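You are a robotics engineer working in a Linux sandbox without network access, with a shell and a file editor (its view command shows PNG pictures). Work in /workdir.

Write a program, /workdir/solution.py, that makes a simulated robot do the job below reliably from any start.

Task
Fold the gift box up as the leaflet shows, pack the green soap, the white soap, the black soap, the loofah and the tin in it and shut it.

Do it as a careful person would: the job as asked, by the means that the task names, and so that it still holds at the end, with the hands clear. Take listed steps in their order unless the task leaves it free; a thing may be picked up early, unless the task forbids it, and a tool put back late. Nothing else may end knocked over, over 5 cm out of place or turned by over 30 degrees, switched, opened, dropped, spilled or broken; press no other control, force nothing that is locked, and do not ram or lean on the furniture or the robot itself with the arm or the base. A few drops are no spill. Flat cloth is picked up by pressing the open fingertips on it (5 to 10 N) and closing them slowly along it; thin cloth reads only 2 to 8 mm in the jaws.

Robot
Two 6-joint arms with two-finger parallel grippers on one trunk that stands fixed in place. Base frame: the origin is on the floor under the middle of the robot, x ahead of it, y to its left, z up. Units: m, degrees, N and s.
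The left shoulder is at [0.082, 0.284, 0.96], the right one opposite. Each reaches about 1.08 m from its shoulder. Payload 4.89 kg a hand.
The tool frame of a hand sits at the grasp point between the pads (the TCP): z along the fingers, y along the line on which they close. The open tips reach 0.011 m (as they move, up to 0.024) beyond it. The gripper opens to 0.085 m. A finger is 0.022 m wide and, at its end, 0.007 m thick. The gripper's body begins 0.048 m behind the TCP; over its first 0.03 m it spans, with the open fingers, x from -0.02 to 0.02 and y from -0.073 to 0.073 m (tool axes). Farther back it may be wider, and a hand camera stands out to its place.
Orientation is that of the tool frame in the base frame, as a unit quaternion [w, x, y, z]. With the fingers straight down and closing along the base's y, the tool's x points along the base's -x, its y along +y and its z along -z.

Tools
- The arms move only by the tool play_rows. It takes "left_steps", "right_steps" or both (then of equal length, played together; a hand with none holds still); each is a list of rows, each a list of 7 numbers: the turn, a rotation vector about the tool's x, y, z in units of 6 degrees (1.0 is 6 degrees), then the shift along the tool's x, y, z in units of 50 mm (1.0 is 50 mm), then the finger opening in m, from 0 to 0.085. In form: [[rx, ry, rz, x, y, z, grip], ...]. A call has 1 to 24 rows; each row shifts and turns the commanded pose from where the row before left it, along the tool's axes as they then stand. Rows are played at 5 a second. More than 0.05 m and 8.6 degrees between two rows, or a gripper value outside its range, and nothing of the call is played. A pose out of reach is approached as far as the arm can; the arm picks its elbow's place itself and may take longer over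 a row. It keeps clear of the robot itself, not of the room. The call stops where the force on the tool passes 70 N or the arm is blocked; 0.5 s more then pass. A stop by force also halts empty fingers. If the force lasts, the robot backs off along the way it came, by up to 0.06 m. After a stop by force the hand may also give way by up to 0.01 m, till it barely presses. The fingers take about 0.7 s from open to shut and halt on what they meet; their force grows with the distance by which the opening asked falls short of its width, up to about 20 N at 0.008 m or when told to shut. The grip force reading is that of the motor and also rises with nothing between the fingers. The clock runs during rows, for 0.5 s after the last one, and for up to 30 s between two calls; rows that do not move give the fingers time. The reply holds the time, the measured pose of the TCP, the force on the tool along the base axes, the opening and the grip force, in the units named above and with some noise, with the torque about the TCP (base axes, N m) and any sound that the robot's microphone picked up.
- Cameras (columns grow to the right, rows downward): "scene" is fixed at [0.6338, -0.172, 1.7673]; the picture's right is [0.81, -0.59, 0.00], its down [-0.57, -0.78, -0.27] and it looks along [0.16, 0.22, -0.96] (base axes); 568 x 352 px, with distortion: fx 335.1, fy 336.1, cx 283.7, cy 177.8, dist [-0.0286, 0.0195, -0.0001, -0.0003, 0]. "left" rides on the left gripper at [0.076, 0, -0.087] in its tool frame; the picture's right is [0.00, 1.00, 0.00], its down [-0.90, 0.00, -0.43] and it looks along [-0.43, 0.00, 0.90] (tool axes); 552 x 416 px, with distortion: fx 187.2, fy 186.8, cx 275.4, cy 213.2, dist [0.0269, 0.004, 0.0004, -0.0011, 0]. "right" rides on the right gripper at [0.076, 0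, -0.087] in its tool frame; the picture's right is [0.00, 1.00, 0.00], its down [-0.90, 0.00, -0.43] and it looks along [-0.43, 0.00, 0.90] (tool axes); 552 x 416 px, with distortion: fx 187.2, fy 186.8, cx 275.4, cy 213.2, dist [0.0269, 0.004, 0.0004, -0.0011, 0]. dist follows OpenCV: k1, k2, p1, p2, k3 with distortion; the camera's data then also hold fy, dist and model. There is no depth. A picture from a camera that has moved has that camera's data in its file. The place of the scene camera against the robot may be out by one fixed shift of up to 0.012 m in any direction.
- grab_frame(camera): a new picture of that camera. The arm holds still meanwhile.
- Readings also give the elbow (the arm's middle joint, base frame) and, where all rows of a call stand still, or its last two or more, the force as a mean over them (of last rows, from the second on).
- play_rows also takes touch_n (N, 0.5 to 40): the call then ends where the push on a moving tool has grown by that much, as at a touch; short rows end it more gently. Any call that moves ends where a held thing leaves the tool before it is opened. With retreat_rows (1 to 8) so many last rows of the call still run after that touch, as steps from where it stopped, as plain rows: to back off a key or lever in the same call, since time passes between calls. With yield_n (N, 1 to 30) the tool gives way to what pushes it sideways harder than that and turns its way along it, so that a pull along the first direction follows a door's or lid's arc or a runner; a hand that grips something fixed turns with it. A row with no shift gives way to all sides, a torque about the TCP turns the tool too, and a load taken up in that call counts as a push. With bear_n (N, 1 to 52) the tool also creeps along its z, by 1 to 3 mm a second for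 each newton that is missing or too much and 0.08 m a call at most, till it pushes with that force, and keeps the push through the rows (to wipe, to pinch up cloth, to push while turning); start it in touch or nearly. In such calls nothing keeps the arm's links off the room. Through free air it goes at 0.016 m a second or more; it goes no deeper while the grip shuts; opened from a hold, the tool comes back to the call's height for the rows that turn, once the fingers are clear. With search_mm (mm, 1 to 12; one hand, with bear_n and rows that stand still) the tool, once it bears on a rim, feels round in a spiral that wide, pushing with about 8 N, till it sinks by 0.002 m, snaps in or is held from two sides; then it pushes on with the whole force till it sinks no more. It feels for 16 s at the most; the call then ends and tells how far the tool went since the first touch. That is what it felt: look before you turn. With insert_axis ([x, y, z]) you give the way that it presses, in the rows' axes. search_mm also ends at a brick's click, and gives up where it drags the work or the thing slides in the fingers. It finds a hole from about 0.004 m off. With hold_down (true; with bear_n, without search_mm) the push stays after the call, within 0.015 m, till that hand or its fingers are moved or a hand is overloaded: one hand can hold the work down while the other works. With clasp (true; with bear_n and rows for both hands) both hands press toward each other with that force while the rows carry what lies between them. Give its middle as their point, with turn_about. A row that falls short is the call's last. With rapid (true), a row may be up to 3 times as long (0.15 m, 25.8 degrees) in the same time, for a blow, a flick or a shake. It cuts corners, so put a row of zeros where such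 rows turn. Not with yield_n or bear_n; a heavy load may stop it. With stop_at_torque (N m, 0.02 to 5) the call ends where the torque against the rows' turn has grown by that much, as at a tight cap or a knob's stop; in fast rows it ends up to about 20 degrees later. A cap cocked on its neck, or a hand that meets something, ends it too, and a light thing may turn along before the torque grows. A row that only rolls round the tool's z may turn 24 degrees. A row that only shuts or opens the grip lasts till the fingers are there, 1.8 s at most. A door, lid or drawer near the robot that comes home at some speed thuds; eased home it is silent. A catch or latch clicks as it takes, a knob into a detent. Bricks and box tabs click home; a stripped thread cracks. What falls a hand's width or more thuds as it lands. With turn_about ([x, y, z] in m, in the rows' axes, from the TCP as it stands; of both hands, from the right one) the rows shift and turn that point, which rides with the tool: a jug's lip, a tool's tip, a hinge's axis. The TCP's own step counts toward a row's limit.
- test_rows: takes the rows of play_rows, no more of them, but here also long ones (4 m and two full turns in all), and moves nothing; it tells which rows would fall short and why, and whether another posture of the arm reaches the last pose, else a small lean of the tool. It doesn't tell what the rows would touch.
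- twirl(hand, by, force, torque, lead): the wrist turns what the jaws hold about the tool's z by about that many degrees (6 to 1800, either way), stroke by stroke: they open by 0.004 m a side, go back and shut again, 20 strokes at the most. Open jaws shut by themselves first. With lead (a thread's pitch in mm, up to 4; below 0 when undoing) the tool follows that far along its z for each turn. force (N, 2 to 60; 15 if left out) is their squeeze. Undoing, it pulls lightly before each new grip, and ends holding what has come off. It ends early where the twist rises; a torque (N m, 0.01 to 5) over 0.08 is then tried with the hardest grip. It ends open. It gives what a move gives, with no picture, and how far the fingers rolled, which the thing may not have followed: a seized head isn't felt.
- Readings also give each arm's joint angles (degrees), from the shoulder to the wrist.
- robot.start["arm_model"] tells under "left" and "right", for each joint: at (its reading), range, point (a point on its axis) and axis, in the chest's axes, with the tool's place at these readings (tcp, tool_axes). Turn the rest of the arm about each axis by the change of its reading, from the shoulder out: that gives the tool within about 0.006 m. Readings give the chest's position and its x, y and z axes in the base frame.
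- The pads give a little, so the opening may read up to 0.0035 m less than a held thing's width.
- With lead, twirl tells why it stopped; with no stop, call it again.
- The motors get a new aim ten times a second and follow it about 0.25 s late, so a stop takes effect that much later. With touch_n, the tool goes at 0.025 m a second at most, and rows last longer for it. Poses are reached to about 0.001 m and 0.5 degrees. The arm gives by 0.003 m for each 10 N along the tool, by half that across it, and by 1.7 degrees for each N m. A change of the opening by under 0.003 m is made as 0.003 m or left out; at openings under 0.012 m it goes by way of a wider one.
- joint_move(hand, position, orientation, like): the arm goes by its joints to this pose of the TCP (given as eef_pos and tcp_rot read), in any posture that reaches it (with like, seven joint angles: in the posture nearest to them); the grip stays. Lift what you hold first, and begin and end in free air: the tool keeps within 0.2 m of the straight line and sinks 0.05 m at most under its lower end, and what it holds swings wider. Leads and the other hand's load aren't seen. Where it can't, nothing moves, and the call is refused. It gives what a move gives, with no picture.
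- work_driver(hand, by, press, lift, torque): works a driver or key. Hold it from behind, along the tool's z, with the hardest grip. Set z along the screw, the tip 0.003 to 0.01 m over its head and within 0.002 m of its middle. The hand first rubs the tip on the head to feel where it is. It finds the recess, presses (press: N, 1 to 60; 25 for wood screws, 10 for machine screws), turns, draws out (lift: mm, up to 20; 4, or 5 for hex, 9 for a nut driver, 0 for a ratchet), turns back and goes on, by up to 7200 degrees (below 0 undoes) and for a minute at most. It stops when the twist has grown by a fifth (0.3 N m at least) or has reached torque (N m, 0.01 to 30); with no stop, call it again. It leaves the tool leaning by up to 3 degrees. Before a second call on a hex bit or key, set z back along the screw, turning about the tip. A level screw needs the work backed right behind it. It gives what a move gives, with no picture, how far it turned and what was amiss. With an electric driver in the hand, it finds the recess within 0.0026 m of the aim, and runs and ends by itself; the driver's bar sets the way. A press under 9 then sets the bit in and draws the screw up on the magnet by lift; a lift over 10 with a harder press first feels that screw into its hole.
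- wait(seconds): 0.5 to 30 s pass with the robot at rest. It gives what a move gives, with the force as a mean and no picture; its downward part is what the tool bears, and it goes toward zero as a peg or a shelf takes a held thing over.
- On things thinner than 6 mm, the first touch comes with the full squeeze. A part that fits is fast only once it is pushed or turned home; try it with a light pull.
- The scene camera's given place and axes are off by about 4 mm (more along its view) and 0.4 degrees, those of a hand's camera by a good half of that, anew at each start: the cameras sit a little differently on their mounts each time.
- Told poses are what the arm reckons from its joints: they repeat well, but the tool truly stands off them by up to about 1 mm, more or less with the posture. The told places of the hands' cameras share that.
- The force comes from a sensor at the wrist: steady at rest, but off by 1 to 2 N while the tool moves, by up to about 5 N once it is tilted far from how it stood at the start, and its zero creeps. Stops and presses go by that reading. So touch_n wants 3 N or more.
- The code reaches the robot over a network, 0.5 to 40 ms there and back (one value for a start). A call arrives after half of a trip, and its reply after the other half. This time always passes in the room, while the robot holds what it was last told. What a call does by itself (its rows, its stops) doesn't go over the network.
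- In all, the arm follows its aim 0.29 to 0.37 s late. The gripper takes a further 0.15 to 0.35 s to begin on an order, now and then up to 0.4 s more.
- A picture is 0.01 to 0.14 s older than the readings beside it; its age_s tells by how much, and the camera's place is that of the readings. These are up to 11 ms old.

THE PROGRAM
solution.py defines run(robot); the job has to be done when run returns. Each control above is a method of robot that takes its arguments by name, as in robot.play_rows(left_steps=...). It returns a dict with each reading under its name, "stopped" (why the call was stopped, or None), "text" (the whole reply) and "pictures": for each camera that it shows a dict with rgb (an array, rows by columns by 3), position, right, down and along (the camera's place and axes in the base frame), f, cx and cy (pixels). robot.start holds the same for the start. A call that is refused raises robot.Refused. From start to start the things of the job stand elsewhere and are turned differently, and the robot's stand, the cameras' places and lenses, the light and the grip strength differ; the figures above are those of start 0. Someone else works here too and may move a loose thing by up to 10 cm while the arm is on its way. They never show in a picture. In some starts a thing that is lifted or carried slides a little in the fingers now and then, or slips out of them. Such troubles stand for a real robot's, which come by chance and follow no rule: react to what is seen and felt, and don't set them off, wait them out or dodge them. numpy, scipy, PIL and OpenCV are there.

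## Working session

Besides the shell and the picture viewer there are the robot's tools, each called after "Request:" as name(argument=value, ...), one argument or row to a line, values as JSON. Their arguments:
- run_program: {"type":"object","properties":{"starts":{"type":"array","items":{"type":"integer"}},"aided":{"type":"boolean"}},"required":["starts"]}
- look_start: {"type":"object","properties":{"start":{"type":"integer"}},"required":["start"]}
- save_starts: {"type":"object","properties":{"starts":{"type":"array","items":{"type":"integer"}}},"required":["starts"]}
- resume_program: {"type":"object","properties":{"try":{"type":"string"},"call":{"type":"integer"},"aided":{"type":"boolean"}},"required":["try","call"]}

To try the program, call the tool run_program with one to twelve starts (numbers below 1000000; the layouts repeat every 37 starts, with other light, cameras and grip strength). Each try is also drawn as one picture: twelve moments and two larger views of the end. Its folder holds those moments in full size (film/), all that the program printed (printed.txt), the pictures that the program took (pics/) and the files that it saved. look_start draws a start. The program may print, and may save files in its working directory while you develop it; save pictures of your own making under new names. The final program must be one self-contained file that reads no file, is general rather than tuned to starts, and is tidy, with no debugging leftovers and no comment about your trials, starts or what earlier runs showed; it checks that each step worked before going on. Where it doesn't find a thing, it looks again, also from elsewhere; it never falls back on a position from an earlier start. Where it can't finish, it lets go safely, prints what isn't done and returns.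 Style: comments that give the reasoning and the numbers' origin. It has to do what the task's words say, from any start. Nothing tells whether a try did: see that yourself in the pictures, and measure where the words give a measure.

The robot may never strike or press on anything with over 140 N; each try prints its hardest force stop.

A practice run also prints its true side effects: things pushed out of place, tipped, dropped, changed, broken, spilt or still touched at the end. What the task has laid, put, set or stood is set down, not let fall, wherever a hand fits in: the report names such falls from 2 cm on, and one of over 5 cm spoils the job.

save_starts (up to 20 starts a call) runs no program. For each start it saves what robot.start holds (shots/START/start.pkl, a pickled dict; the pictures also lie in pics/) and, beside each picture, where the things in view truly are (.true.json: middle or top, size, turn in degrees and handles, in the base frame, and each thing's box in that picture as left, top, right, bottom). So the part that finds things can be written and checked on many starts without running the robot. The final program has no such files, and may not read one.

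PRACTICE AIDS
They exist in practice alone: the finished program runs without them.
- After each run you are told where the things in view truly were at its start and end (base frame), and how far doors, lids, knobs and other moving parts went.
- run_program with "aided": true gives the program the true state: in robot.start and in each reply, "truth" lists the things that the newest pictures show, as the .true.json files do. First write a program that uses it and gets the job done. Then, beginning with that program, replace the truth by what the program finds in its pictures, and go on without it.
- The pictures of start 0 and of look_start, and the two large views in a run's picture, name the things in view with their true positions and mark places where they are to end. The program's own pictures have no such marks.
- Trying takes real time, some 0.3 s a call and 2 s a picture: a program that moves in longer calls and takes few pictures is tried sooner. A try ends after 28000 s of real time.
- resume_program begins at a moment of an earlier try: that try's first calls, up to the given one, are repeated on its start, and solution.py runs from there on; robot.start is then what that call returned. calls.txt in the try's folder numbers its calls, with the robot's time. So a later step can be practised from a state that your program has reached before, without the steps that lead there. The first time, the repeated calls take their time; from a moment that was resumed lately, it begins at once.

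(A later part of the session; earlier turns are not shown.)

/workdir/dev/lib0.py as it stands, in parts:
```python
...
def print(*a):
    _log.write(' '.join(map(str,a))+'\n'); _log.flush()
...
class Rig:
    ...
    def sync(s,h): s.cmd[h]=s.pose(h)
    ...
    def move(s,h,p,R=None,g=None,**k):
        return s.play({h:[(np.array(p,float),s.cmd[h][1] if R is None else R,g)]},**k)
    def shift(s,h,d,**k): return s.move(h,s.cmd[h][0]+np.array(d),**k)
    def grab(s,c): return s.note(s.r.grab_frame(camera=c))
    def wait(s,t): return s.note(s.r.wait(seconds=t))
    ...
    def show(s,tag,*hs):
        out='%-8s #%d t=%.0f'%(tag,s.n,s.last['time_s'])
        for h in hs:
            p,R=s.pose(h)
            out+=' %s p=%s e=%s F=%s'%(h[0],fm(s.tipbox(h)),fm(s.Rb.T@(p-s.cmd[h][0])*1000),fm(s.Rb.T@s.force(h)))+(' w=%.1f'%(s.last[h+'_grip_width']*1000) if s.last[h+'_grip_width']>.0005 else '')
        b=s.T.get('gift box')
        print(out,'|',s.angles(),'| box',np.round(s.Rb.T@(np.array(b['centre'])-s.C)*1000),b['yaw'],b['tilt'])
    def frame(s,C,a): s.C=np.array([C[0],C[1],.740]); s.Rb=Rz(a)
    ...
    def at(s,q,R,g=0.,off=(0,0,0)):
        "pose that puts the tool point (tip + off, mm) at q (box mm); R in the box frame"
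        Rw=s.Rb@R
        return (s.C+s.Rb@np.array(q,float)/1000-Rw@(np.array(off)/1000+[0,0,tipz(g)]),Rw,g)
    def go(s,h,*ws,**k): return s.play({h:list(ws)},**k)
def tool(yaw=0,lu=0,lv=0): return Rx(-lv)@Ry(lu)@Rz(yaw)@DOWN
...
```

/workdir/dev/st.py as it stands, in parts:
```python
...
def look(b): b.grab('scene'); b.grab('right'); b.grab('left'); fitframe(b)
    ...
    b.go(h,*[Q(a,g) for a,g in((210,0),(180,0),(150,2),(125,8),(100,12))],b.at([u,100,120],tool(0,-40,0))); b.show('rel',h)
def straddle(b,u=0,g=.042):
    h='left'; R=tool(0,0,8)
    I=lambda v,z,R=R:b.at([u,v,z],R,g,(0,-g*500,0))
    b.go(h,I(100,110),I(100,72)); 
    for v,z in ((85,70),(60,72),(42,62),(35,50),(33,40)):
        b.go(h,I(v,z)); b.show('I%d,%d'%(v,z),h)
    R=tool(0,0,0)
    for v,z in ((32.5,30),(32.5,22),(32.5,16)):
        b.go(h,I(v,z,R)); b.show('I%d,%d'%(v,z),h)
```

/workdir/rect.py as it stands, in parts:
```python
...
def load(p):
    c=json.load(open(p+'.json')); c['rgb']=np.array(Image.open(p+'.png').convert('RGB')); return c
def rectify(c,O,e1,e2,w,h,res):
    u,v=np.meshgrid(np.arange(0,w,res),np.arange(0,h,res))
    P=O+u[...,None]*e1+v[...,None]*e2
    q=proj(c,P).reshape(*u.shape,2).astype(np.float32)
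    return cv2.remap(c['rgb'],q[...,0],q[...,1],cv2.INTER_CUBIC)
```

```bash
cd /workdir && ./M s=1.5 131_left 136_left && ls runs/029_start0/film runs/029_start0/pics | tail -50
```

```text
['131_left.png', '136_left.png']
runs/029_start0/film:
00_139s.png
01_147s.png
02_158s.png
03_162s.png
04_171s.png
05_181s.png
06_181s.png
07_193s.png
08_206s.png
09_217s.png
10_217s.png
11_217s.png

runs/029_start0/pics:
108_left.json
108_left.png
109_scene.json
109_scene.png
110_right.json
110_right.png
111_left.json
111_left.png
122_left.json
122_left.png
126_left.json
126_left.png
128_left.json
128_left.png
131_left.json
131_left.png
133_left.json
133_left.png
136_left.json
136_left.png
141_scene.json
141_scene.png
142_right.json
142_right.png
143_left.json
143_left.png
```

View /workdir/pics/a.png

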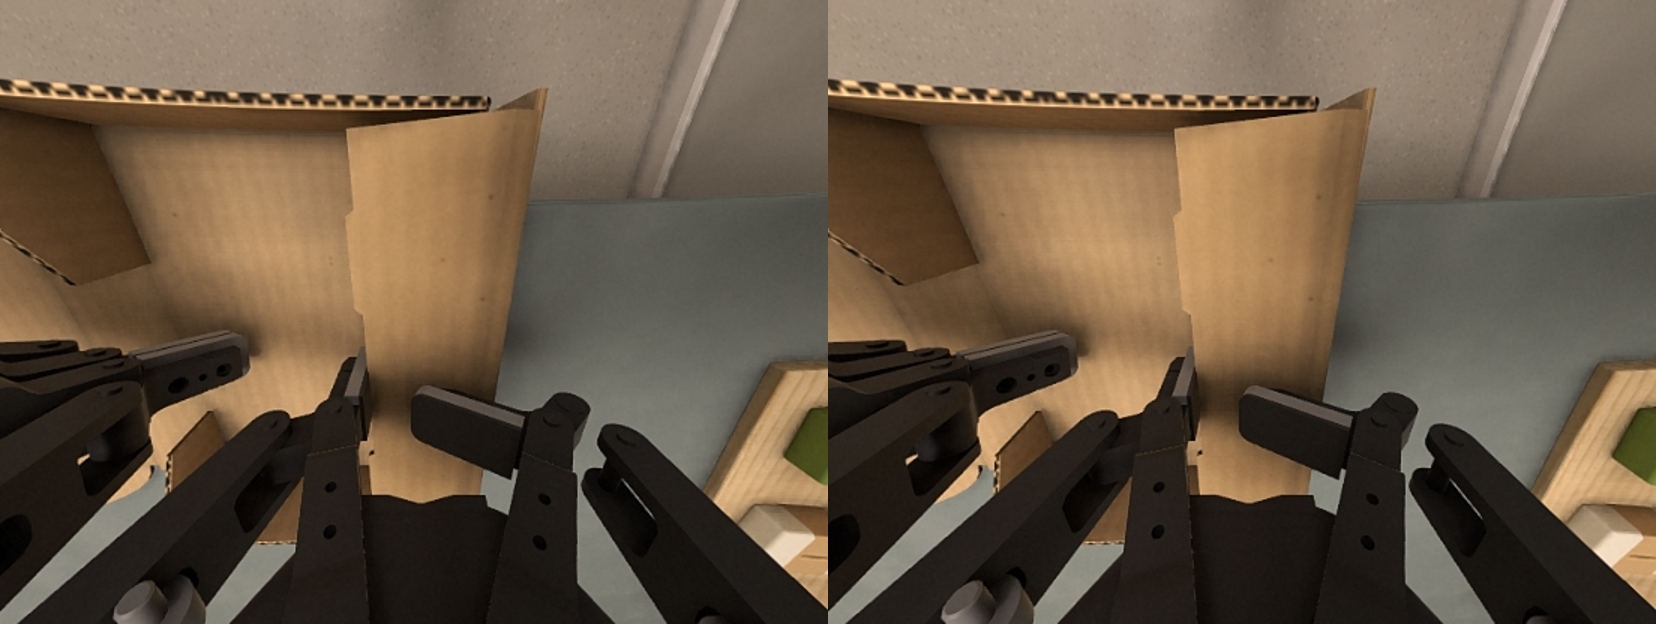

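```bash
cd /workdir && python3 - <<'E'
s=open('dev/st.py').read()
s=s[:s.index('def straddle')]
s+='''def straddle(b,u=0,g=.04):
    h='left'
    O=lambda v,z,l:b.at([u,v,z],tool(0,0,l),g,(0,g*500,0))
    b.go(h,O(150,110,55),O(140,52,55),O(110,30,55)); b.show('near',h)
    for v,z,l in ((92,33,52),(74,34,45),(73.5,34,30),(73.5,34,15),(73.5,33,2),(73.5,24,0),(73.5,16,0)):
        b.go(h,O(v,z,l)); b.show('O%d,%d,%d'%(v,z,l),h)
'''
open('dev/st.py','w').write(s)
E
cat > dev/e2.py <<'E'
def run(robot):
    b=Rig(robot); look(b)
    straddle(b); b.grab('left')
    for g in (.034,.028,.022,.016,.010,.0):
        b.shift('left',[0,.003 if g else 0,0])
        o=b.move('left',b.cmd['left'][0],g=g,rest=0); b.grab('left'); b.show('g%.3f'%g,'left'); print(o['text'][-200:] if 'sound' in o['text'] else '',o['left_grasp_force'])
    b.wait(3); b.show('dwell','left')
    b.move('left',b.cmd['left'][0],g=.04,rest=0); b.sync('left'); b.shift('left',[0,0,.08])
    look(b); b.show('end')
E
./B
```

```text
(no output)
```

Request:
resume_program(
  try="028_start0",
  call=81,
  aided=true,
)

```text
start 0: the program ran to its end; ended at 192 s after 36 calls; force stops 0; side effects: gift box is still touched; picture: runs/030_start0/film.png
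truly, at the start (base frame, m): gift box middle [0.791, -0.045, 0.741], turned 175.0 degrees; green soap middle [0.744, 0.23, 0.758], turned -80.0 degrees; gift box inside top [0.791, -0.047, 0.743], turned 175.0 degrees; white soap middle [0.831, 0.239, 0.758], turned -91.0 degrees; black soap middle [0.919, 0.248, 0.758], turned -79.0 degrees; loofah middle [0.873, 0.326, 0.758], turned -84.0 degrees; tin middle [0.773, 0.317, 0.758], turned -84.0 degrees; gift box right back ear middle [0.664, -0.127, 0.741], turned to 0.0 degrees (shut 90.0, open 0.0); gift box right lid wing middle [0.665, -0.22, 0.741], turned to 0.0 degrees (shut 90.0, open 0.0); gift box right side middle [0.672, -0.034, 0.741], turned to 0.0 degrees (shut 90.0, open 0.0); goods board middle [0.827, 0.277, 0.744], turned -84.0 degrees; gift box back wall middle [0.782, -0.139, 0.741], turned to -0.0 degrees (shut 90.0, open 0.0); gift box right front ear middle [0.682, 0.062, 0.741], turned to -0.0 degrees (shut 90.0, open 0.0); gift box lid middle [0.774, -0.228, 0.741], turned to 0.0 degrees (shut 90.0, open 0.0); gift box lid flap middle [0.766, -0.312, 0.741], turned to 0.0 degrees (shut 90.0, open 0.0)
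truly, at the end (base frame, m): gift box middle [0.694, -0.061, 0.741], turned 180.0 degrees; green soap middle [0.744, 0.23, 0.758], turned -80.0 degrees; gift box inside top [0.694, -0.063, 0.743], turned 180.0 degrees; white soap middle [0.831, 0.239, 0.758], turned -91.0 degrees; black soap middle [0.919, 0.248, 0.758], turned -79.0 degrees; loofah middle [0.873, 0.326, 0.758], turned -84.0 degrees; tin middle [0.773, 0.317, 0.758], turned -84.0 degrees; gift box back wall middle [0.694, -0.155, 0.742], turned to 0.0 degrees (shut 90.0, open 0.0); gift box inner wall middle [0.695, 0.018, 0.796], turned to 36.0 degrees (shut 90.0, open 0.0); gift box right back ear middle [0.623, -0.13, 0.764], turned to 87.9 degrees (shut 90.0, open 0.0); gift box left back ear middle [0.765, -0.13, 0.764], turned to 89.1 degrees (shut 90.0, open 0.0); gift box wall top middle [0.695, 0.037, 0.78], turned to 57.2 degrees (shut 90.0, open 0.0); gift box front wall middle [0.695, 0.025, 0.759], turned to 52.1 degrees (shut 90.0, open 0.0); gift box right side middle [0.598, -0.061, 0.764], turned to 90.3 degrees (shut 90.0, open 0.0); gift box left side middle [0.791, -0.061, 0.764], turned to 90.1 degrees (shut 90.0, open 0.0); gift box left front ear middle [0.762, 0.008, 0.764], turned to 88.6 degrees (shut 90.0, open 0.0)
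truly, parts that move: gift box right back ear turns from 90 (shut) to 0 (open) degrees: 0 at the start, 0 to 87.9 on the way, 87.9 at the end; gift box right lid wing turns from 90 (shut) to 0 (open) degrees: 0 at the start, 0 to 0 on the way, 0 at the end; gift box right side turns from 90 (shut) to 0 (open) degrees: 0 at the start, 0 to 90.3 on the way, 90.3 at the end; gift box back wall turns from 90 (shut) to 0 (open) degrees: -0 at the start, -0 to -0 on the way, 0 at the end; gift box right front ear turns from 90 (shut) to 0 (open) degrees: -0 at the start, -0 to 90 on the way, 88.6 at the end; gift box lid turns from 90 (shut) to 0 (open) degrees: 0 at the start, 0 to 0 on the way, 0 at the end; gift box lid flap turns from 90 (shut) to 0 (open) degrees: 0 at the start, 0 to 0 on the way, 0 at the end; gift box left back ear turns from 90 (shut) to 0 (open) degrees: 89.1 at the start, 89.1 to 89.1 on the way, 89.1 at the end
```

```bash
cd /workdir && ./L && ./M s=1.0 -9
```

```text
/workdir/runs/030_start0
frame [ 0.6942 -0.0614] -0.19 n 5 res 0.0004
near     #4 t=165 l p=(-0.8,98.3,47.1) e=(-0.8,-0.3,0.8) F=(-2.6,0.9,5.1) w=39.9 | FW=52 IW=20 LBE=89 LFE=89 RBE=88 RFE=89 RS=90 WT=57 | box [-0.  0.  1.] 180.0 0
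O92,33,52 #5 t=166 l p=(0.2,79.7,49.5) e=(0.2,0.0,0.7) F=(-2.6,0.9,4.2) w=39.9 | FW=62 IW=20 LBE=89 LFE=89 RBE=88 RFE=89 RS=90 WT=59 | box [-0.  0.  1.] 180.0 0
O74,34,45 #6 t=167 l p=(0.0,60.5,49.4) e=(0.0,0.5,1.2) F=(-2.3,3.1,3.2) w=40.7 | FW=85 IW=20 LBE=89 LFE=89 RBE=88 RFE=89 RS=90 WT=57 | box [-0.  0.  1.] 180.0 0
O73,34,30 #7 t=168 l p=(-0.2,56.5,44.9) e=(-0.2,0.4,0.8) F=(-1.1,2.5,2.6) w=40.3 | FW=87 IW=21 LBE=89 LFE=89 RBE=88 RFE=90 RS=90 WT=63 | box [-0.  0.  1.] 180.0 0
O73,34,15 #8 t=169 l p=(-0.5,53.7,40.3) e=(-0.5,-0.5,1.1) F=(0.1,2.9,1.7) w=40.3 | FW=89 IW=23 LBE=89 LFE=90 RBE=88 RFE=90 RS=90 WT=74 | box [-0.  0.  1.] 180.0 0
O73,33,2 #9 t=170 l p=(-0.4,53.7,35.5) e=(-0.4,0.2,1.8) F=(-0.1,1.9,1.9) w=39.9 | FW=89 IW=26 LBE=89 LFE=90 RBE=88 RFE=90 RS=90 WT=84 | box [-0.  0.  1.] 180.0 0
O73,24,0 #10 t=171 l p=(-0.5,52.9,25.1) e=(-0.5,-0.5,1.1) F=(-0.6,1.3,2.7) w=40.3 | FW=90 IW=29 LBE=89 LFE=90 RBE=88 RFE=90 RS=90 WT=94 | box [-0.  0.  1.] 180.0 0
O73,16,0 #11 t=172 l p=(-0.3,52.8,18.4) e=(-0.4,-0.6,2.4) F=(0.1,1.5,2.8) w=40.3 | FW=90 IW=33 LBE=89 LFE=90 RBE=88 RFE=90 RS=90 WT=97 | box [-0.  0.  1.] 180.0 0
g0.034   #15 t=174 l p=(-0.3,55.5,16.6) e=(-0.4,-0.9,1.1) F=(-1.1,-2.2,2.6) w=35.3 | FW=90 IW=39 LBE=89 LFE=90 RBE=88 RFE=90 RS=90 WT=98 | box [-0.  0.  1.] 180.0 0
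 2.8
   !! stopped in row 1 (left hand): the held thing left the tool; the commanded pose is now the measured one
g0.028   #18 t=176 l p=(-0.0,58.3,17.1) e=(-0.0,1.4,0.0) F=(-0.2,2.1,2.3) w=30.4 | FW=89 IW=45 LBE=89 LFE=90 RBE=88 RFE=90 RS=90 WT=98 | box [-0.  0.  1.] 180.0 0
 4.5
g0.022   #21 t=178 l p=(0.1,61.2,16.3) e=(0.3,1.2,-0.4) F=(1.1,3.9,1.5) w=24.7 | FW=89 IW=54 LBE=89 LFE=90 RBE=88 RFE=90 RS=90 WT=98 | box [-0.  0.  1.] 180.0 0
 6.8
   !! stopped in row 1 (left hand): the held thing left the tool; the commanded pose is now the measured one
g0.016   #24 t=182 l p=(-0.0,63.4,16.3) e=(-0.0,0.1,0.0) F=(-1.4,2.8,2.2) w=20.9 | FW=89 IW=62 LBE=89 LFE=90 RBE=88 RFE=90 RS=90 WT=97 | box [-0.  0.  1.] 180.0 0
 9.9
g0.010   #27 t=184 l p=(-0.0,63.5,16.3) e=(0.0,-2.8,0.0) F=(0.6,-4.5,0.6) w=20.9 | FW=89 IW=62 LBE=89 LFE=90 RBE=88 RFE=90 RS=90 WT=96 | box [-0.  0.  1.] 180.0 0
 19.2
g0.000   #30 t=186 l p=(-0.0,63.7,16.4) e=(0.0,-2.6,0.1) F=(0.3,-4.6,0.6) w=20.5 | FW=89 IW=63 LBE=89 LFE=90 RBE=88 RFE=90 RS=90 WT=96 | box [-0.  0.  1.] 180.0 0
 18.9
dwell    #31 t=189 l p=(0.1,63.6,16.5) e=(0.1,-2.7,0.2) F=(-0.2,-4.2,0.5) w=20.5 | FW=89 IW=64 LBE=89 LFE=90 RBE=88 RFE=90 RS=90 WT=95 | box [-0.  0.  1.] 180.0 0
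frame [ 0.6944 -0.061 ] -0.14 n 5 res 0.0004
end      #36 t=192 | FW=52 IW=36 LBE=89 LFE=89 LS=90 RBE=88 RS=90 WT=57 | box [-0. -0.  1.] 180.0 0
['125_left.png', '128_left.png', '131_left.png', '135_left.png', '138_left.png', '141_left.png', '146_scene.png', '147_right.png', '148_left.png']
```

View /workdir/pics/a.png

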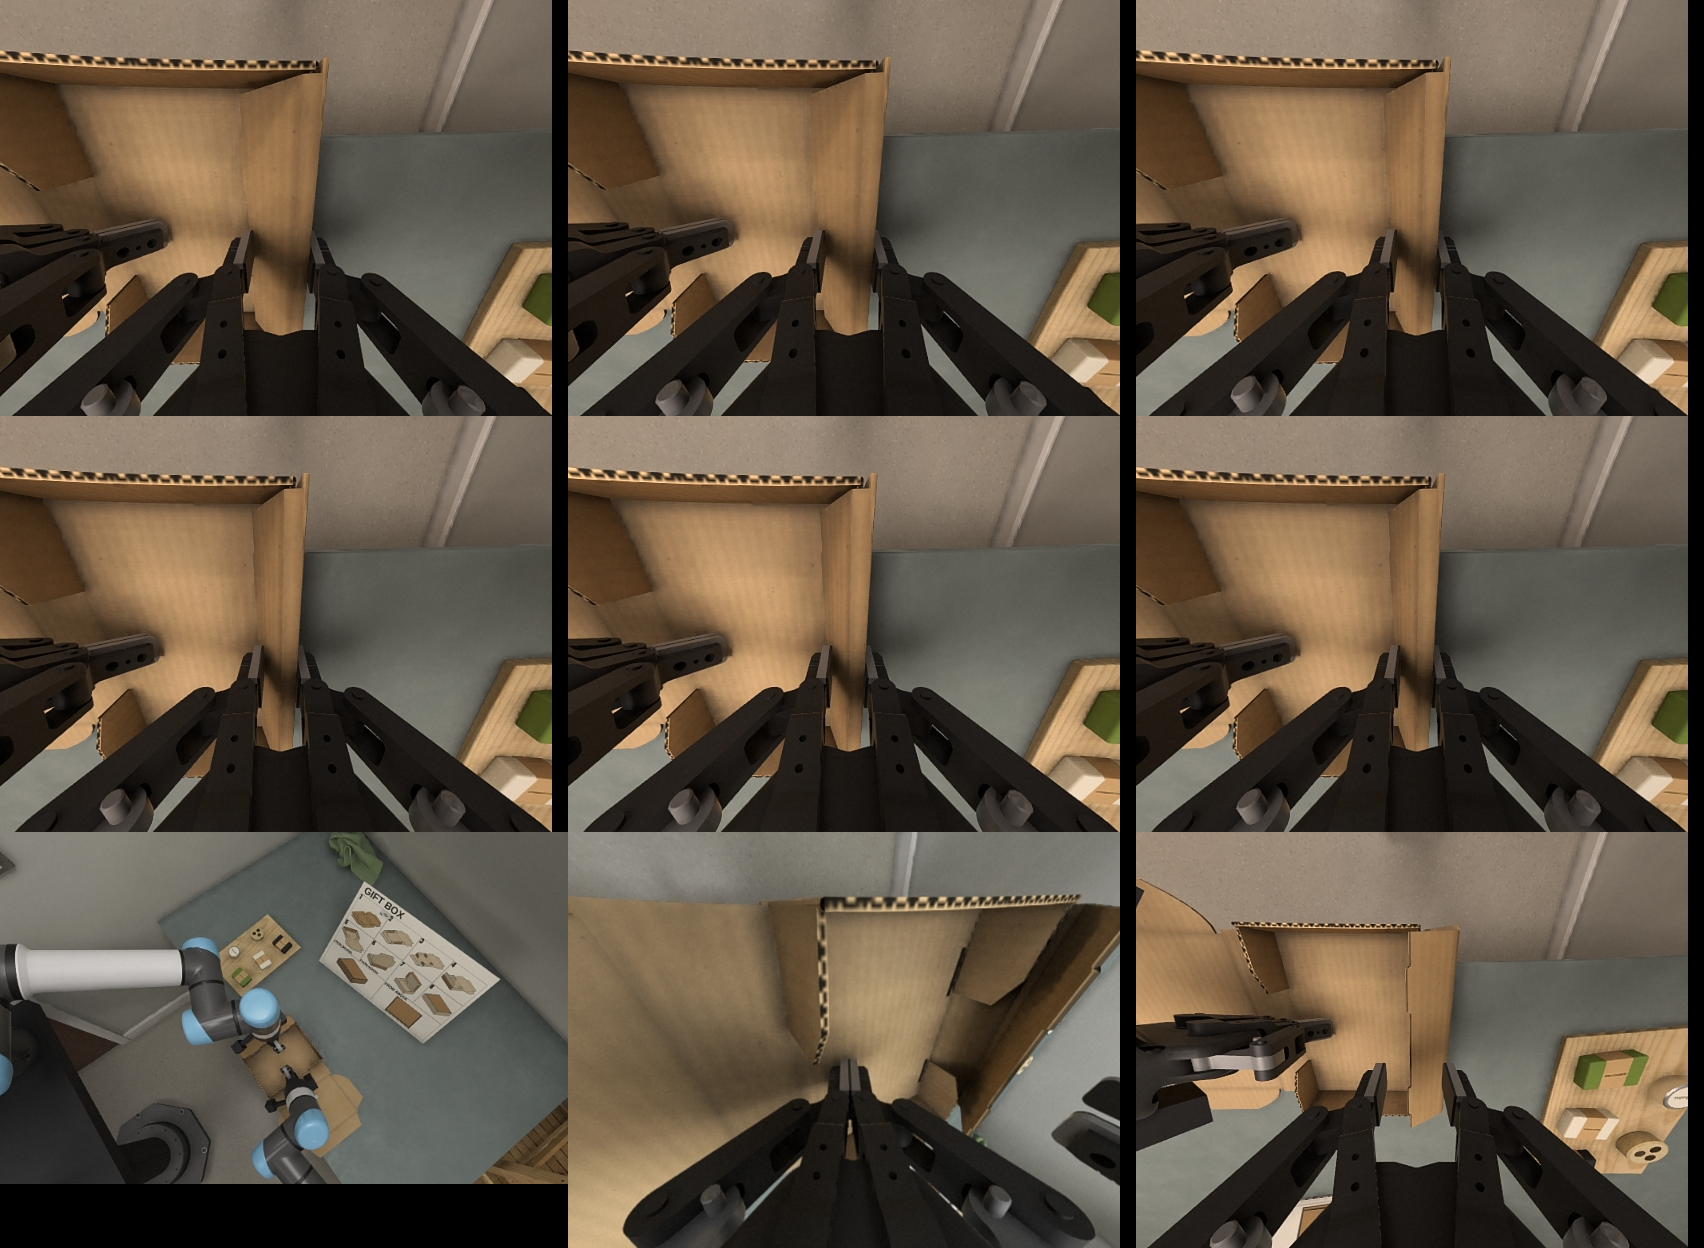

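```bash
cd /workdir && sed -n '88,96p' runs/030_start0/calls.txt | cut -c1-150; cat > dev/e2.py <<'E'
def snd(o):
    return [l for l in o['text'].split('\n') if not l.startswith(('stops so far','time_s','left_','right_','chest','left joints','right joints'))], round(o['left_grasp_force'],1)
def run(robot):
    b=Rig(robot); b.frame((0.6942,-0.0614),-.19); h='left'
    O=lambda v,z,g:b.at([0,v,z],tool(),g,(0,g*500,0))
    b.go(h,O(73.5,14,.036),O(73.5,11,.032),O(73.5,8,.028),O(73.5,5,.024),rest=3); b.grab(h); b.show('low',h)
    p=O(73.5,5,.024)[0]
    o=b.move(h,p,g=0.); b.grab(h); b.show('shut',h); print(snd(o))
    for k in range(4):
        p=p+[0,.001,.002]
        o=b.move(h,p,g=0.,rest=2); b.grab(h); b.show('lift',h); print(snd(o))
    for k in range(3):
        p=p+[0,.002,.001]
        o=b.move(h,p,g=0.,rest=2); b.grab(h); b.show('push',h); print(snd(o))
    b.wait(3); b.show('dwell','left')
    b.move('left',b.cmd['left'][0],g=.04,rest=0); b.sync('left'); b.shift('left',[0,0,.08])
    look(b); b.show('end')
E
./B
```

```text
88 167.8 s play_rows
89 168.8 s play_rows
90 169.9 s play_rows
91 170.7 s play_rows
92 171.6 s play_rows
93 171.6 s grab_frame
94 172.4 s play_rows
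95 173.6 s play_rows
96 173.7 s grab_frame
```

Request:
resume_program(
  try="030_start0",
  call=92,
  aided=true,
)

```text
start 0: the program ran to its end; ended at 192 s after 24 calls; force stops 0; side effects: gift box is still touched; picture: runs/031_start0/film.png
truly, at the start (base frame, m): gift box middle [0.791, -0.045, 0.741], turned 175.0 degrees; green soap middle [0.744, 0.23, 0.758], turned -80.0 degrees; gift box inside top [0.791, -0.047, 0.743], turned 175.0 degrees; white soap middle [0.831, 0.239, 0.758], turned -91.0 degrees; black soap middle [0.919, 0.248, 0.758], turned -79.0 degrees; loofah middle [0.873, 0.326, 0.758], turned -84.0 degrees; tin middle [0.773, 0.317, 0.758], turned -84.0 degrees; gift box right back ear middle [0.664, -0.127, 0.741], turned to 0.0 degrees (shut 90.0, open 0.0); gift box right lid wing middle [0.665, -0.22, 0.741], turned to 0.0 degrees (shut 90.0, open 0.0); gift box right side middle [0.672, -0.034, 0.741], turned to 0.0 degrees (shut 90.0, open 0.0); goods board middle [0.827, 0.277, 0.744], turned -84.0 degrees; gift box back wall middle [0.782, -0.139, 0.741], turned to -0.0 degrees (shut 90.0, open 0.0); gift box right front ear middle [0.682, 0.062, 0.741], turned to -0.0 degrees (shut 90.0, open 0.0); gift box lid middle [0.774, -0.228, 0.741], turned to 0.0 degrees (shut 90.0, open 0.0); gift box lid flap middle [0.766, -0.312, 0.741], turned to 0.0 degrees (shut 90.0, open 0.0)
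truly, at the end (base frame, m): gift box middle [0.694, -0.06, 0.741], turned -180.0 degrees; green soap middle [0.744, 0.23, 0.758], turned -80.0 degrees; gift box inside top [0.694, -0.062, 0.743], turned -180.0 degrees; white soap middle [0.831, 0.239, 0.758], turned -91.0 degrees; black soap middle [0.919, 0.248, 0.758], turned -79.0 degrees; loofah middle [0.873, 0.326, 0.758], turned -84.0 degrees; tin middle [0.773, 0.317, 0.758], turned -84.0 degrees; gift box back wall middle [0.694, -0.155, 0.741], turned to 0.0 degrees (shut 90.0, open 0.0); gift box right back ear middle [0.623, -0.13, 0.764], turned to 87.9 degrees (shut 90.0, open 0.0); gift box wall top middle [0.694, 0.008, 0.787], turned to 76.4 degrees (shut 90.0, open 0.0); gift box left back ear middle [0.765, -0.129, 0.764], turned to 89.1 degrees (shut 90.0, open 0.0); gift box inner wall middle [0.694, 0.004, 0.766], turned to 102.5 degrees (shut 90.0, open 0.0); gift box front wall middle [0.694, 0.012, 0.764], turned to 89.6 degrees (shut 90.0, open 0.0); gift box right side middle [0.598, -0.06, 0.764], turned to 90.3 degrees (shut 90.0, open 0.0); gift box left side middle [0.79, -0.06, 0.764], turned to 90.2 degrees (shut 90.0, open 0.0); gift box right front ear middle [0.626, 0.008, 0.764], turned to 89.6 degrees (shut 90.0, open 0.0)
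truly, parts that move: gift box right back ear turns from 90 (shut) to 0 (open) degrees: 0 at the start, 0 to 87.9 on the way, 87.9 at the end; gift box right lid wing turns from 90 (shut) to 0 (open) degrees: 0 at the start, 0 to 0 on the way, 0 at the end; gift box right side turns from 90 (shut) to 0 (open) degrees: 0 at the start, 0 to 90.3 on the way, 90.3 at the end; gift box back wall turns from 90 (shut) to 0 (open) degrees: -0 at the start, -0 to 1.6 on the way, 0 at the end; gift box right front ear turns from 90 (shut) to 0 (open) degrees: -0 at the start, -0 to 90 on the way, 89.6 at the end; gift box lid turns from 90 (shut) to 0 (open) degrees: 0 at the start, 0 to 0 on the way, 0 at the end; gift box lid flap turns from 90 (shut) to 0 (open) degrees: 0 at the start, 0 to 0 on the way, 0 at the end; gift box left back ear turns from 90 (shut) to 0 (open) degrees: 89.1 at the start, 89.1 to 89.1 on the way, 89.1 at the end
```

```bash
cd /workdir && ./L
```

```text
/workdir/runs/031_start0
   !! stopped in row 5 (left hand): the held thing left the tool; the commanded pose is now the measured one
low      #2 t=173 l p=(0.3,60.0,7.4) e=(0.0,0.0,0.0) F=(1.0,-0.4,1.0) w=26.2 | FW=90 IW=57 LBE=89 LFE=90 RBE=88 RFE=90 RS=90 WT=98 | box [-0.  0.  1.] 180.0 0
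shut     #4 t=175 l p=(0.2,61.4,7.3) e=(0.1,0.0,2.2) F=(-0.5,2.2,5.9) w=24.3 | FW=89 IW=63 LBE=89 LFE=90 RBE=88 RFE=90 RS=90 WT=95 | box [-0.  0.  1.] 180.0 0
([], 18.9)
lift     #6 t=176 l p=(0.2,61.9,7.3) e=(0.1,-0.5,0.3) F=(-0.9,0.2,2.5) w=23.2 | FW=89 IW=68 LBE=89 LFE=90 RBE=88 RFE=90 RS=90 WT=92 | box [-0.  0.  1.] 180.0 0
([], 17.2)
lift     #8 t=178 l p=(0.4,63.7,7.5) e=(0.3,0.3,-1.4) F=(-1.6,1.5,-4.2) w=20.5 | FW=89 IW=81 LBE=89 LFE=90 RBE=88 RFE=90 RS=90 WT=83 | box [-0.  0.  1.] 180.0 0
([], 15.9)
lift     #10 t=180 l p=(0.7,65.2,8.3) e=(0.7,0.7,-2.4) F=(-1.4,3.3,-5.8) w=16.0 | FW=89 IW=96 LBE=89 LFE=90 RBE=88 RFE=90 RS=90 WT=75 | box [-0.  0.  2.] 180.0 0
([], 15.8)
lift     #12 t=181 l p=(0.3,65.9,9.8) e=(0.3,0.3,-2.9) F=(0.9,1.6,-8.1) w=14.8 | BW=1 FW=89 IW=100 LBE=89 LFE=90 RBE=88 RFE=90 RS=90 WT=72 | box [-0.  0.  3.] 180.0 1
([], 12.4)
push     #14 t=183 l p=(0.1,68.1,10.5) e=(0.1,0.4,-3.2) F=(-0.8,0.8,-9.3) w=9.1 | BW=1 FW=90 IW=109 LBE=89 LFE=90 RBE=88 RFE=90 RS=90 WT=71 | box [-0.  0.  3.] 180.0 1
([], 16.6)
push     #16 t=184 l p=(0.2,68.1,10.8) e=(0.2,-1.6,-3.9) F=(-0.3,-2.2,-9.9) w=9.1 | BW=1 FW=90 IW=109 LBE=89 LFE=90 RBE=88 RFE=90 RS=90 WT=71 | box [-0.  0.  3.] 180.0 1
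([], 16.6)
push     #18 t=186 l p=(-0.5,68.7,11.7) e=(-0.5,-3.0,-4.0) F=(0.3,-9.0,-13.2) w=9.5 | BW=2 FW=90 IW=109 LBE=89 LFE=90 RBE=88 RFE=90 RS=90 WT=71 | box [-0.  0.  3.] -180.0 2
([], 17.6)
dwell    #19 t=189 l p=(-0.4,69.2,11.8) e=(-0.4,-2.5,-3.9) F=(0.3,-7.2,-12.2) w=9.5 | BW=2 FW=90 IW=109 LBE=89 LFE=90 RBE=88 RFE=90 RS=90 WT=71 | box [-0.  1.  3.] -180.0 2
frame [ 0.6938 -0.0602] 0.0 n 5 res 0.0004
end      #24 t=192 | FW=90 IW=102 LBE=89 LS=90 RBE=88 RFE=90 RS=90 WT=76 | box [0. 0. 1.] -180.0 0
```

```bash
cd /workdir && ./M s=1.4 -3; tail -8 runs/031_start0/calls.txt; cat > dev/e2.py <<'E'
def run(robot):
    b=Rig(robot); look(b); h='left'
    print(robot.start['text']); print(list(robot.start))
    R=tool(0,0,8)
    b.go(h,b.at([0,66,90],R),b.at([0,66,56],R),rest=2)
    for z in (48,45,42,39,36):
        o=b.go(h,b.at([0,66,z],R),rest=2); b.grab(h); b.show('z%d'%z,h)
    b.wait(8); b.show('dwell',h)
    b.go(h,b.at([0,66,100],R),rest=2)
    look(b); b.show('end'); b.wait(10); look(b); b.show('end')
E
./B
```

```text
['146_scene.png', '147_right.png', '148_left.png']
109 185.5 s play_rows
110 185.6 s grab_frame
111 189.1 s wait
112 191.3 s play_rows
113 192.3 s play_rows
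114 192.3 s grab_frame
115 192.3 s grab_frame
116 192.3 s grab_frame
```

View /workdir/pics/a.png

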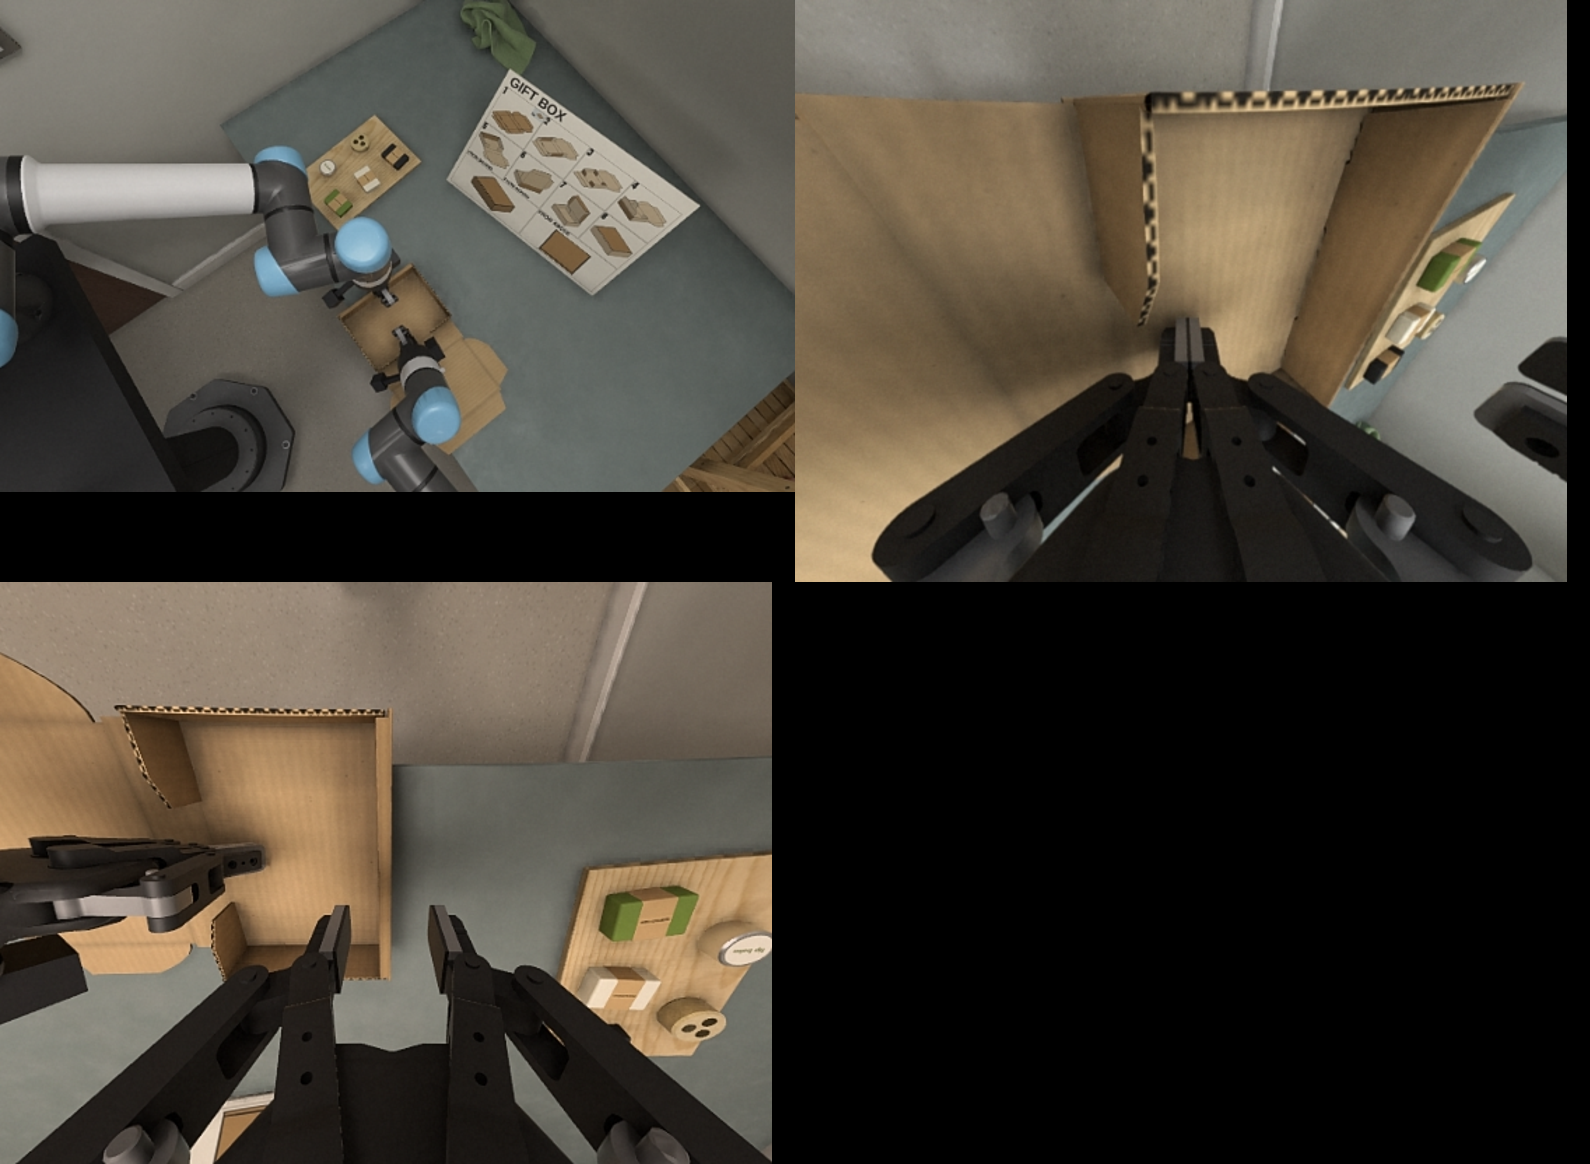

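Request:
resume_program(
  try="031_start0",
  call=116,
  aided=true,
)

```text
start 0: the program ran to its end; ended at 221 s after 23 calls; force stops 0; side effects: gift box is still touched; picture: runs/032_start0/film.png
truly, at the start (base frame, m): gift box middle [0.791, -0.045, 0.741], turned 175.0 degrees; green soap middle [0.744, 0.23, 0.758], turned -80.0 degrees; gift box inside top [0.791, -0.047, 0.743], turned 175.0 degrees; white soap middle [0.831, 0.239, 0.758], turned -91.0 degrees; black soap middle [0.919, 0.248, 0.758], turned -79.0 degrees; loofah middle [0.873, 0.326, 0.758], turned -84.0 degrees; tin middle [0.773, 0.317, 0.758], turned -84.0 degrees; gift box right back ear middle [0.664, -0.127, 0.741], turned to 0.0 degrees (shut 90.0, open 0.0); gift box right lid wing middle [0.665, -0.22, 0.741], turned to 0.0 degrees (shut 90.0, open 0.0); gift box right side middle [0.672, -0.034, 0.741], turned to 0.0 degrees (shut 90.0, open 0.0); goods board middle [0.827, 0.277, 0.744], turned -84.0 degrees; gift box back wall middle [0.782, -0.139, 0.741], turned to -0.0 degrees (shut 90.0, open 0.0); gift box right front ear middle [0.682, 0.062, 0.741], turned to -0.0 degrees (shut 90.0, open 0.0); gift box lid middle [0.774, -0.228, 0.741], turned to 0.0 degrees (shut 90.0, open 0.0); gift box lid flap middle [0.766, -0.312, 0.741], turned to 0.0 degrees (shut 90.0, open 0.0)
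truly, at the end (base frame, m): gift box middle [0.694, -0.06, 0.741], turned -180.0 degrees; green soap middle [0.744, 0.23, 0.758], turned -80.0 degrees; gift box inside top [0.694, -0.062, 0.743], turned -180.0 degrees; white soap middle [0.831, 0.239, 0.758], turned -91.0 degrees; black soap middle [0.919, 0.248, 0.758], turned -79.0 degrees; loofah middle [0.873, 0.326, 0.758], turned -84.0 degrees; tin middle [0.773, 0.317, 0.758], turned -84.0 degrees; gift box back wall middle [0.694, -0.155, 0.741], turned to 0.0 degrees (shut 90.0, open 0.0); gift box right back ear middle [0.623, -0.13, 0.764], turned to 87.9 degrees (shut 90.0, open 0.0); gift box wall top middle [0.694, 0.008, 0.787], turned to 86.3 degrees (shut 90.0, open 0.0); gift box left back ear middle [0.765, -0.129, 0.764], turned to 89.1 degrees (shut 90.0, open 0.0); gift box inner wall middle [0.694, 0.004, 0.765], turned to 92.8 degrees (shut 90.0, open 0.0); gift box front wall middle [0.694, 0.011, 0.764], turned to 89.4 degrees (shut 90.0, open 0.0); gift box right side middle [0.598, -0.061, 0.764], turned to 90.3 degrees (shut 90.0, open 0.0); gift box left side middle [0.791, -0.06, 0.764], turned to 90.2 degrees (shut 90.0, open 0.0); gift box right front ear middle [0.626, 0.008, 0.764], turned to 89.6 degrees (shut 90.0, open 0.0)
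truly, parts that move: gift box right back ear turns from 90 (shut) to 0 (open) degrees: 0 at the start, 0 to 87.9 on the way, 87.9 at the end; gift box right lid wing turns from 90 (shut) to 0 (open) degrees: 0 at the start, 0 to 0 on the way, 0 at the end; gift box right side turns from 90 (shut) to 0 (open) degrees: 0 at the start, 0 to 90.3 on the way, 90.3 at the end; gift box back wall turns from 90 (shut) to 0 (open) degrees: -0 at the start, -0 to 1.6 on the way, 0 at the end; gift box right front ear turns from 90 (shut) to 0 (open) degrees: -0 at the start, -0 to 90 on the way, 89.6 at the end; gift box lid turns from 90 (shut) to 0 (open) degrees: 0 at the start, 0 to 0 on the way, 0 at the end; gift box lid flap turns from 90 (shut) to 0 (open) degrees: 0 at the start, 0 to 0 on the way, 0 at the end; gift box inner wall turns from 90 (shut) to 0 (open) degrees: 32.7 at the start, 32.7 to 109.4 on the way, 92.8 at the end
```

```bash
cd /workdir && ./L
```

```text
/workdir/runs/032_start0
frame [ 0.6938 -0.0602] 0.0 n 5 res 0.0004
taken
['stopped', 'text', 'time_s', 'left_eef_pos', 'left_tcp_rot', 'left_contact_force', 'left_moment', 'left_grip_width', 'left_grasp_force', 'left_joint angles', 'left_elbow', 'right_eef_pos', 'right_tcp_rot', 'right_contact_force', 'right_still pressing with', 'right_moment', 'right_grip_width', 'right_grasp_force', 'right_joint angles', 'right_elbow', 'chest position', 'chest axes', 'taken', 'truth', 'pictures', 'arm_model']
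z48      #6 t=195 l p=(-0.3,65.4,48.4) e=(-0.2,-0.6,0.4) F=(-1.3,2.6,3.1) | FW=90 IW=99 LBE=89 LS=90 RBE=88 RFE=90 RS=90 WT=80 | box [0. 0. 1.] -180.0 0
   !! heard: click, click
z45      #8 t=196 l p=(-0.2,65.2,48.2) e=(-0.1,-0.8,3.2) F=(-3.0,2.8,7.9) | FW=90 IW=98 LBE=89 LS=90 RBE=88 RFE=90 RS=90 WT=81 | box [0. 0. 1.] -180.0 0
z42      #10 t=198 l p=(0.2,64.7,47.9) e=(0.2,-1.3,5.9) F=(-4.6,2.8,14.6) | FW=90 IW=98 LBE=89 LS=90 RBE=88 RFE=90 RS=90 WT=81 | box [0. 0. 1.] -180.0 0
z39      #12 t=199 l p=(0.2,64.7,47.7) e=(0.2,-1.2,8.7) F=(-5.6,1.9,19.9) | FW=90 IW=97 LBE=89 LS=90 RBE=88 RFE=90 RS=90 WT=82 | box [0. 0. 1.] -180.0 0
z36      #14 t=200 l p=(0.2,64.7,47.4) e=(0.2,-1.2,11.4) F=(-6.3,2.0,24.0) | FW=90 IW=93 LBE=89 LS=90 RBE=88 RFE=90 RS=90 WT=86 | box [0. 0. 1.] -180.0 0
dwell    #15 t=209 l p=(0.4,64.7,47.4) e=(0.4,-1.2,11.4) F=(-5.8,1.8,24.4) | FW=90 IW=93 LBE=89 LS=90 RBE=88 RFE=90 RS=90 WT=86 | box [0. 0. 1.] -180.0 0
frame [ 0.6942 -0.0604] 0.19 n 5 res 0.0004
end      #19 t=210 | FW=89 IW=93 LBE=89 LS=90 RBE=88 RFE=90 RS=90 WT=86 | box [-0.  0.  1.] -180.0 0
frame [ 0.6942 -0.0604] 0.19 n 5 res 0.0004
end      #23 t=221 | FW=89 IW=93 LBE=89 LS=90 RBE=88 RFE=90 RS=90 WT=86 | box [-0.  0.  1.] -180.0 0
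```

```bash
cd /workdir && cat rect.py cam.py; ls runs/013_start0/pics | head -30; cat runs/013_start0/log.txt | head
```

```text
from cam import *
import sys
from PIL import Image
def load(p):
    c=json.load(open(p+'.json')); c['rgb']=np.array(Image.open(p+'.png').convert('RGB')); return c
def rectify(c,O,e1,e2,w,h,res):
    u,v=np.meshgrid(np.arange(0,w,res),np.arange(0,h,res))
    P=O+u[...,None]*e1+v[...,None]*e2
    q=proj(c,P).reshape(*u.shape,2).astype(np.float32)
    return cv2.remap(c['rgb'],q[...,0],q[...,1],cv2.INTER_CUBIC)
import numpy as np, cv2, json, pickle
def ray(c,uv):
    K=np.array([[c['f'],0,c['cx']],[0,c.get('fy',c['f']),c['cy']],[0,0,1.]])
    p=cv2.undistortPoints(np.array(uv,float).reshape(-1,1,2),K,np.array(c['dist'],float)).reshape(-1,2)
    R=np.array([c['right'],c['down'],c['along']]).T
    return (R@np.c_[p,np.ones(len(p))].T).T
def onz(c,uv,z):
    d=ray(c,uv); o=np.array(c['position']); return o+d*((z-o[2])/d[:,2])[:,None]
def proj(c,P):
    R=np.array([c['right'],c['down'],c['along']])
    q=(np.array(P,float).reshape(-1,3)-c['position'])@R.T
    x,y=q[:,0]/q[:,2],q[:,1]/q[:,2]; k1,k2,p1,p2,k3=c['dist']; r=x*x+y*y; g=1+k1*r+k2*r*r+k3*r**3
    return np.c_[c['f']*(x*g+2*p1*x*y+p2*(r+2*x*x))+c['cx'], c['fy']*(y*g+p1*(r+2*y*y)+2*p2*x*y)+c['cy']]
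000_left.json
000_left.png
000_right.json
000_right.png
000_scene.json
000_scene.png
001_scene.json
001_scene.png
009_scene.json
009_scene.png
010_right.json
010_right.png
011_left.json
011_left.png
017_right.json
017_right.png
035_right.json
035_right.png
052_scene.json
052_scene.png
press    #4 t=6 l p=(-30.0,90.4,5.0) e=(-0.1,0.6,8.0) F=(-3.0,3.9,15.2) r p=(-29.5,-169.5,5.2) e=(0.4,0.5,8.2) F=(-3.7,-1.0,18.4) |  | box [0. 0. 2.] 175.0 0
dragged  #5 t=9 l p=(-27.0,90.5,4.8) e=(2.8,0.6,7.7) F=(5.1,3.4,14.1) r p=(-27.2,-169.1,5.2) e=(2.5,0.9,8.1) F=(2.4,3.6,17.4) |  | box [8. 1. 2.] 179.0 0
frame [ 0.7506 -0.0594] -1.28 n 5 res 0.0004
   !! stopped in row 5 (left hand): touch
pin      #13 t=16 l p=(0.4,48.0,5.0) e=(2.2,-3.1,16.2) F=(0.0,-6.0,32.3) |  | box [0. 0. 1.] 179.0 0
dn       #16 t=21 r p=(-115.6,-30.4,-1.2) e=(0.8,-0.4,3.7) F=(-0.2,-0.7,7.5) w=61.6 |  | box [0. 0. 1.] 179.0 0
in       #17 t=23 r p=(-109.2,-30.2,-3.0) e=(-3.3,-0.1,0.8) F=(-11.6,-1.7,6.2) w=64.2 |  | box [0. 0. 1.] 179.0 0
   !! stopped in row 4 (right hand): the held thing left the tool; the commanded pose is now the measured one
up       #18 t=25 r p=(-106.8,-31.2,10.1) e=(0.0,0.0,0.0) F=(-3.0,-1.4,-1.8) w=59.3 | RS=13 | box [3. 2. 2.] -180.0 0
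up       #19 t=26 r p=(-65.3,-29.8,37.3) e=(1.5,0.2,0.9) F=(-0.6,-0.2,0.5) w=58.9 | RS=6 | box [4. 1. 2.] -179.0 0
```

```bash
cd /workdir && python3 - <<'E'
from rect import *
c=load('runs/013_start0/pics/010_right')
a=np.radians(-1.28); eu=np.array([np.cos(a),np.sin(a),0]); ev=np.array([-np.sin(a),np.cos(a),0])
C=np.array([.7506,-.0594,.743])
im=rectify(c,C-.15*eu-.06*ev,eu,-ev,.30,.24,.0003)
im=im.copy()
for u in range(-140,141,20):
    x=int((u+150)/.3); cv2.line(im,(x,0),(x,8),(255,255,0),1); cv2.putText(im,str(u),(x-12,20),0,.35,(255,255,0))
for s in range(-40,181,20):
    y=int((116.6+s-60)/.3); cv2.line(im,(0,y),(1000,y),(255,255,0),1) if s%40==0 else 0; cv2.putText(im,str(s),(2,y-2),0,.4,(255,255,0))
Image.fromarray(im).save('pics/a.png')
E
```

```text
(no output)
```

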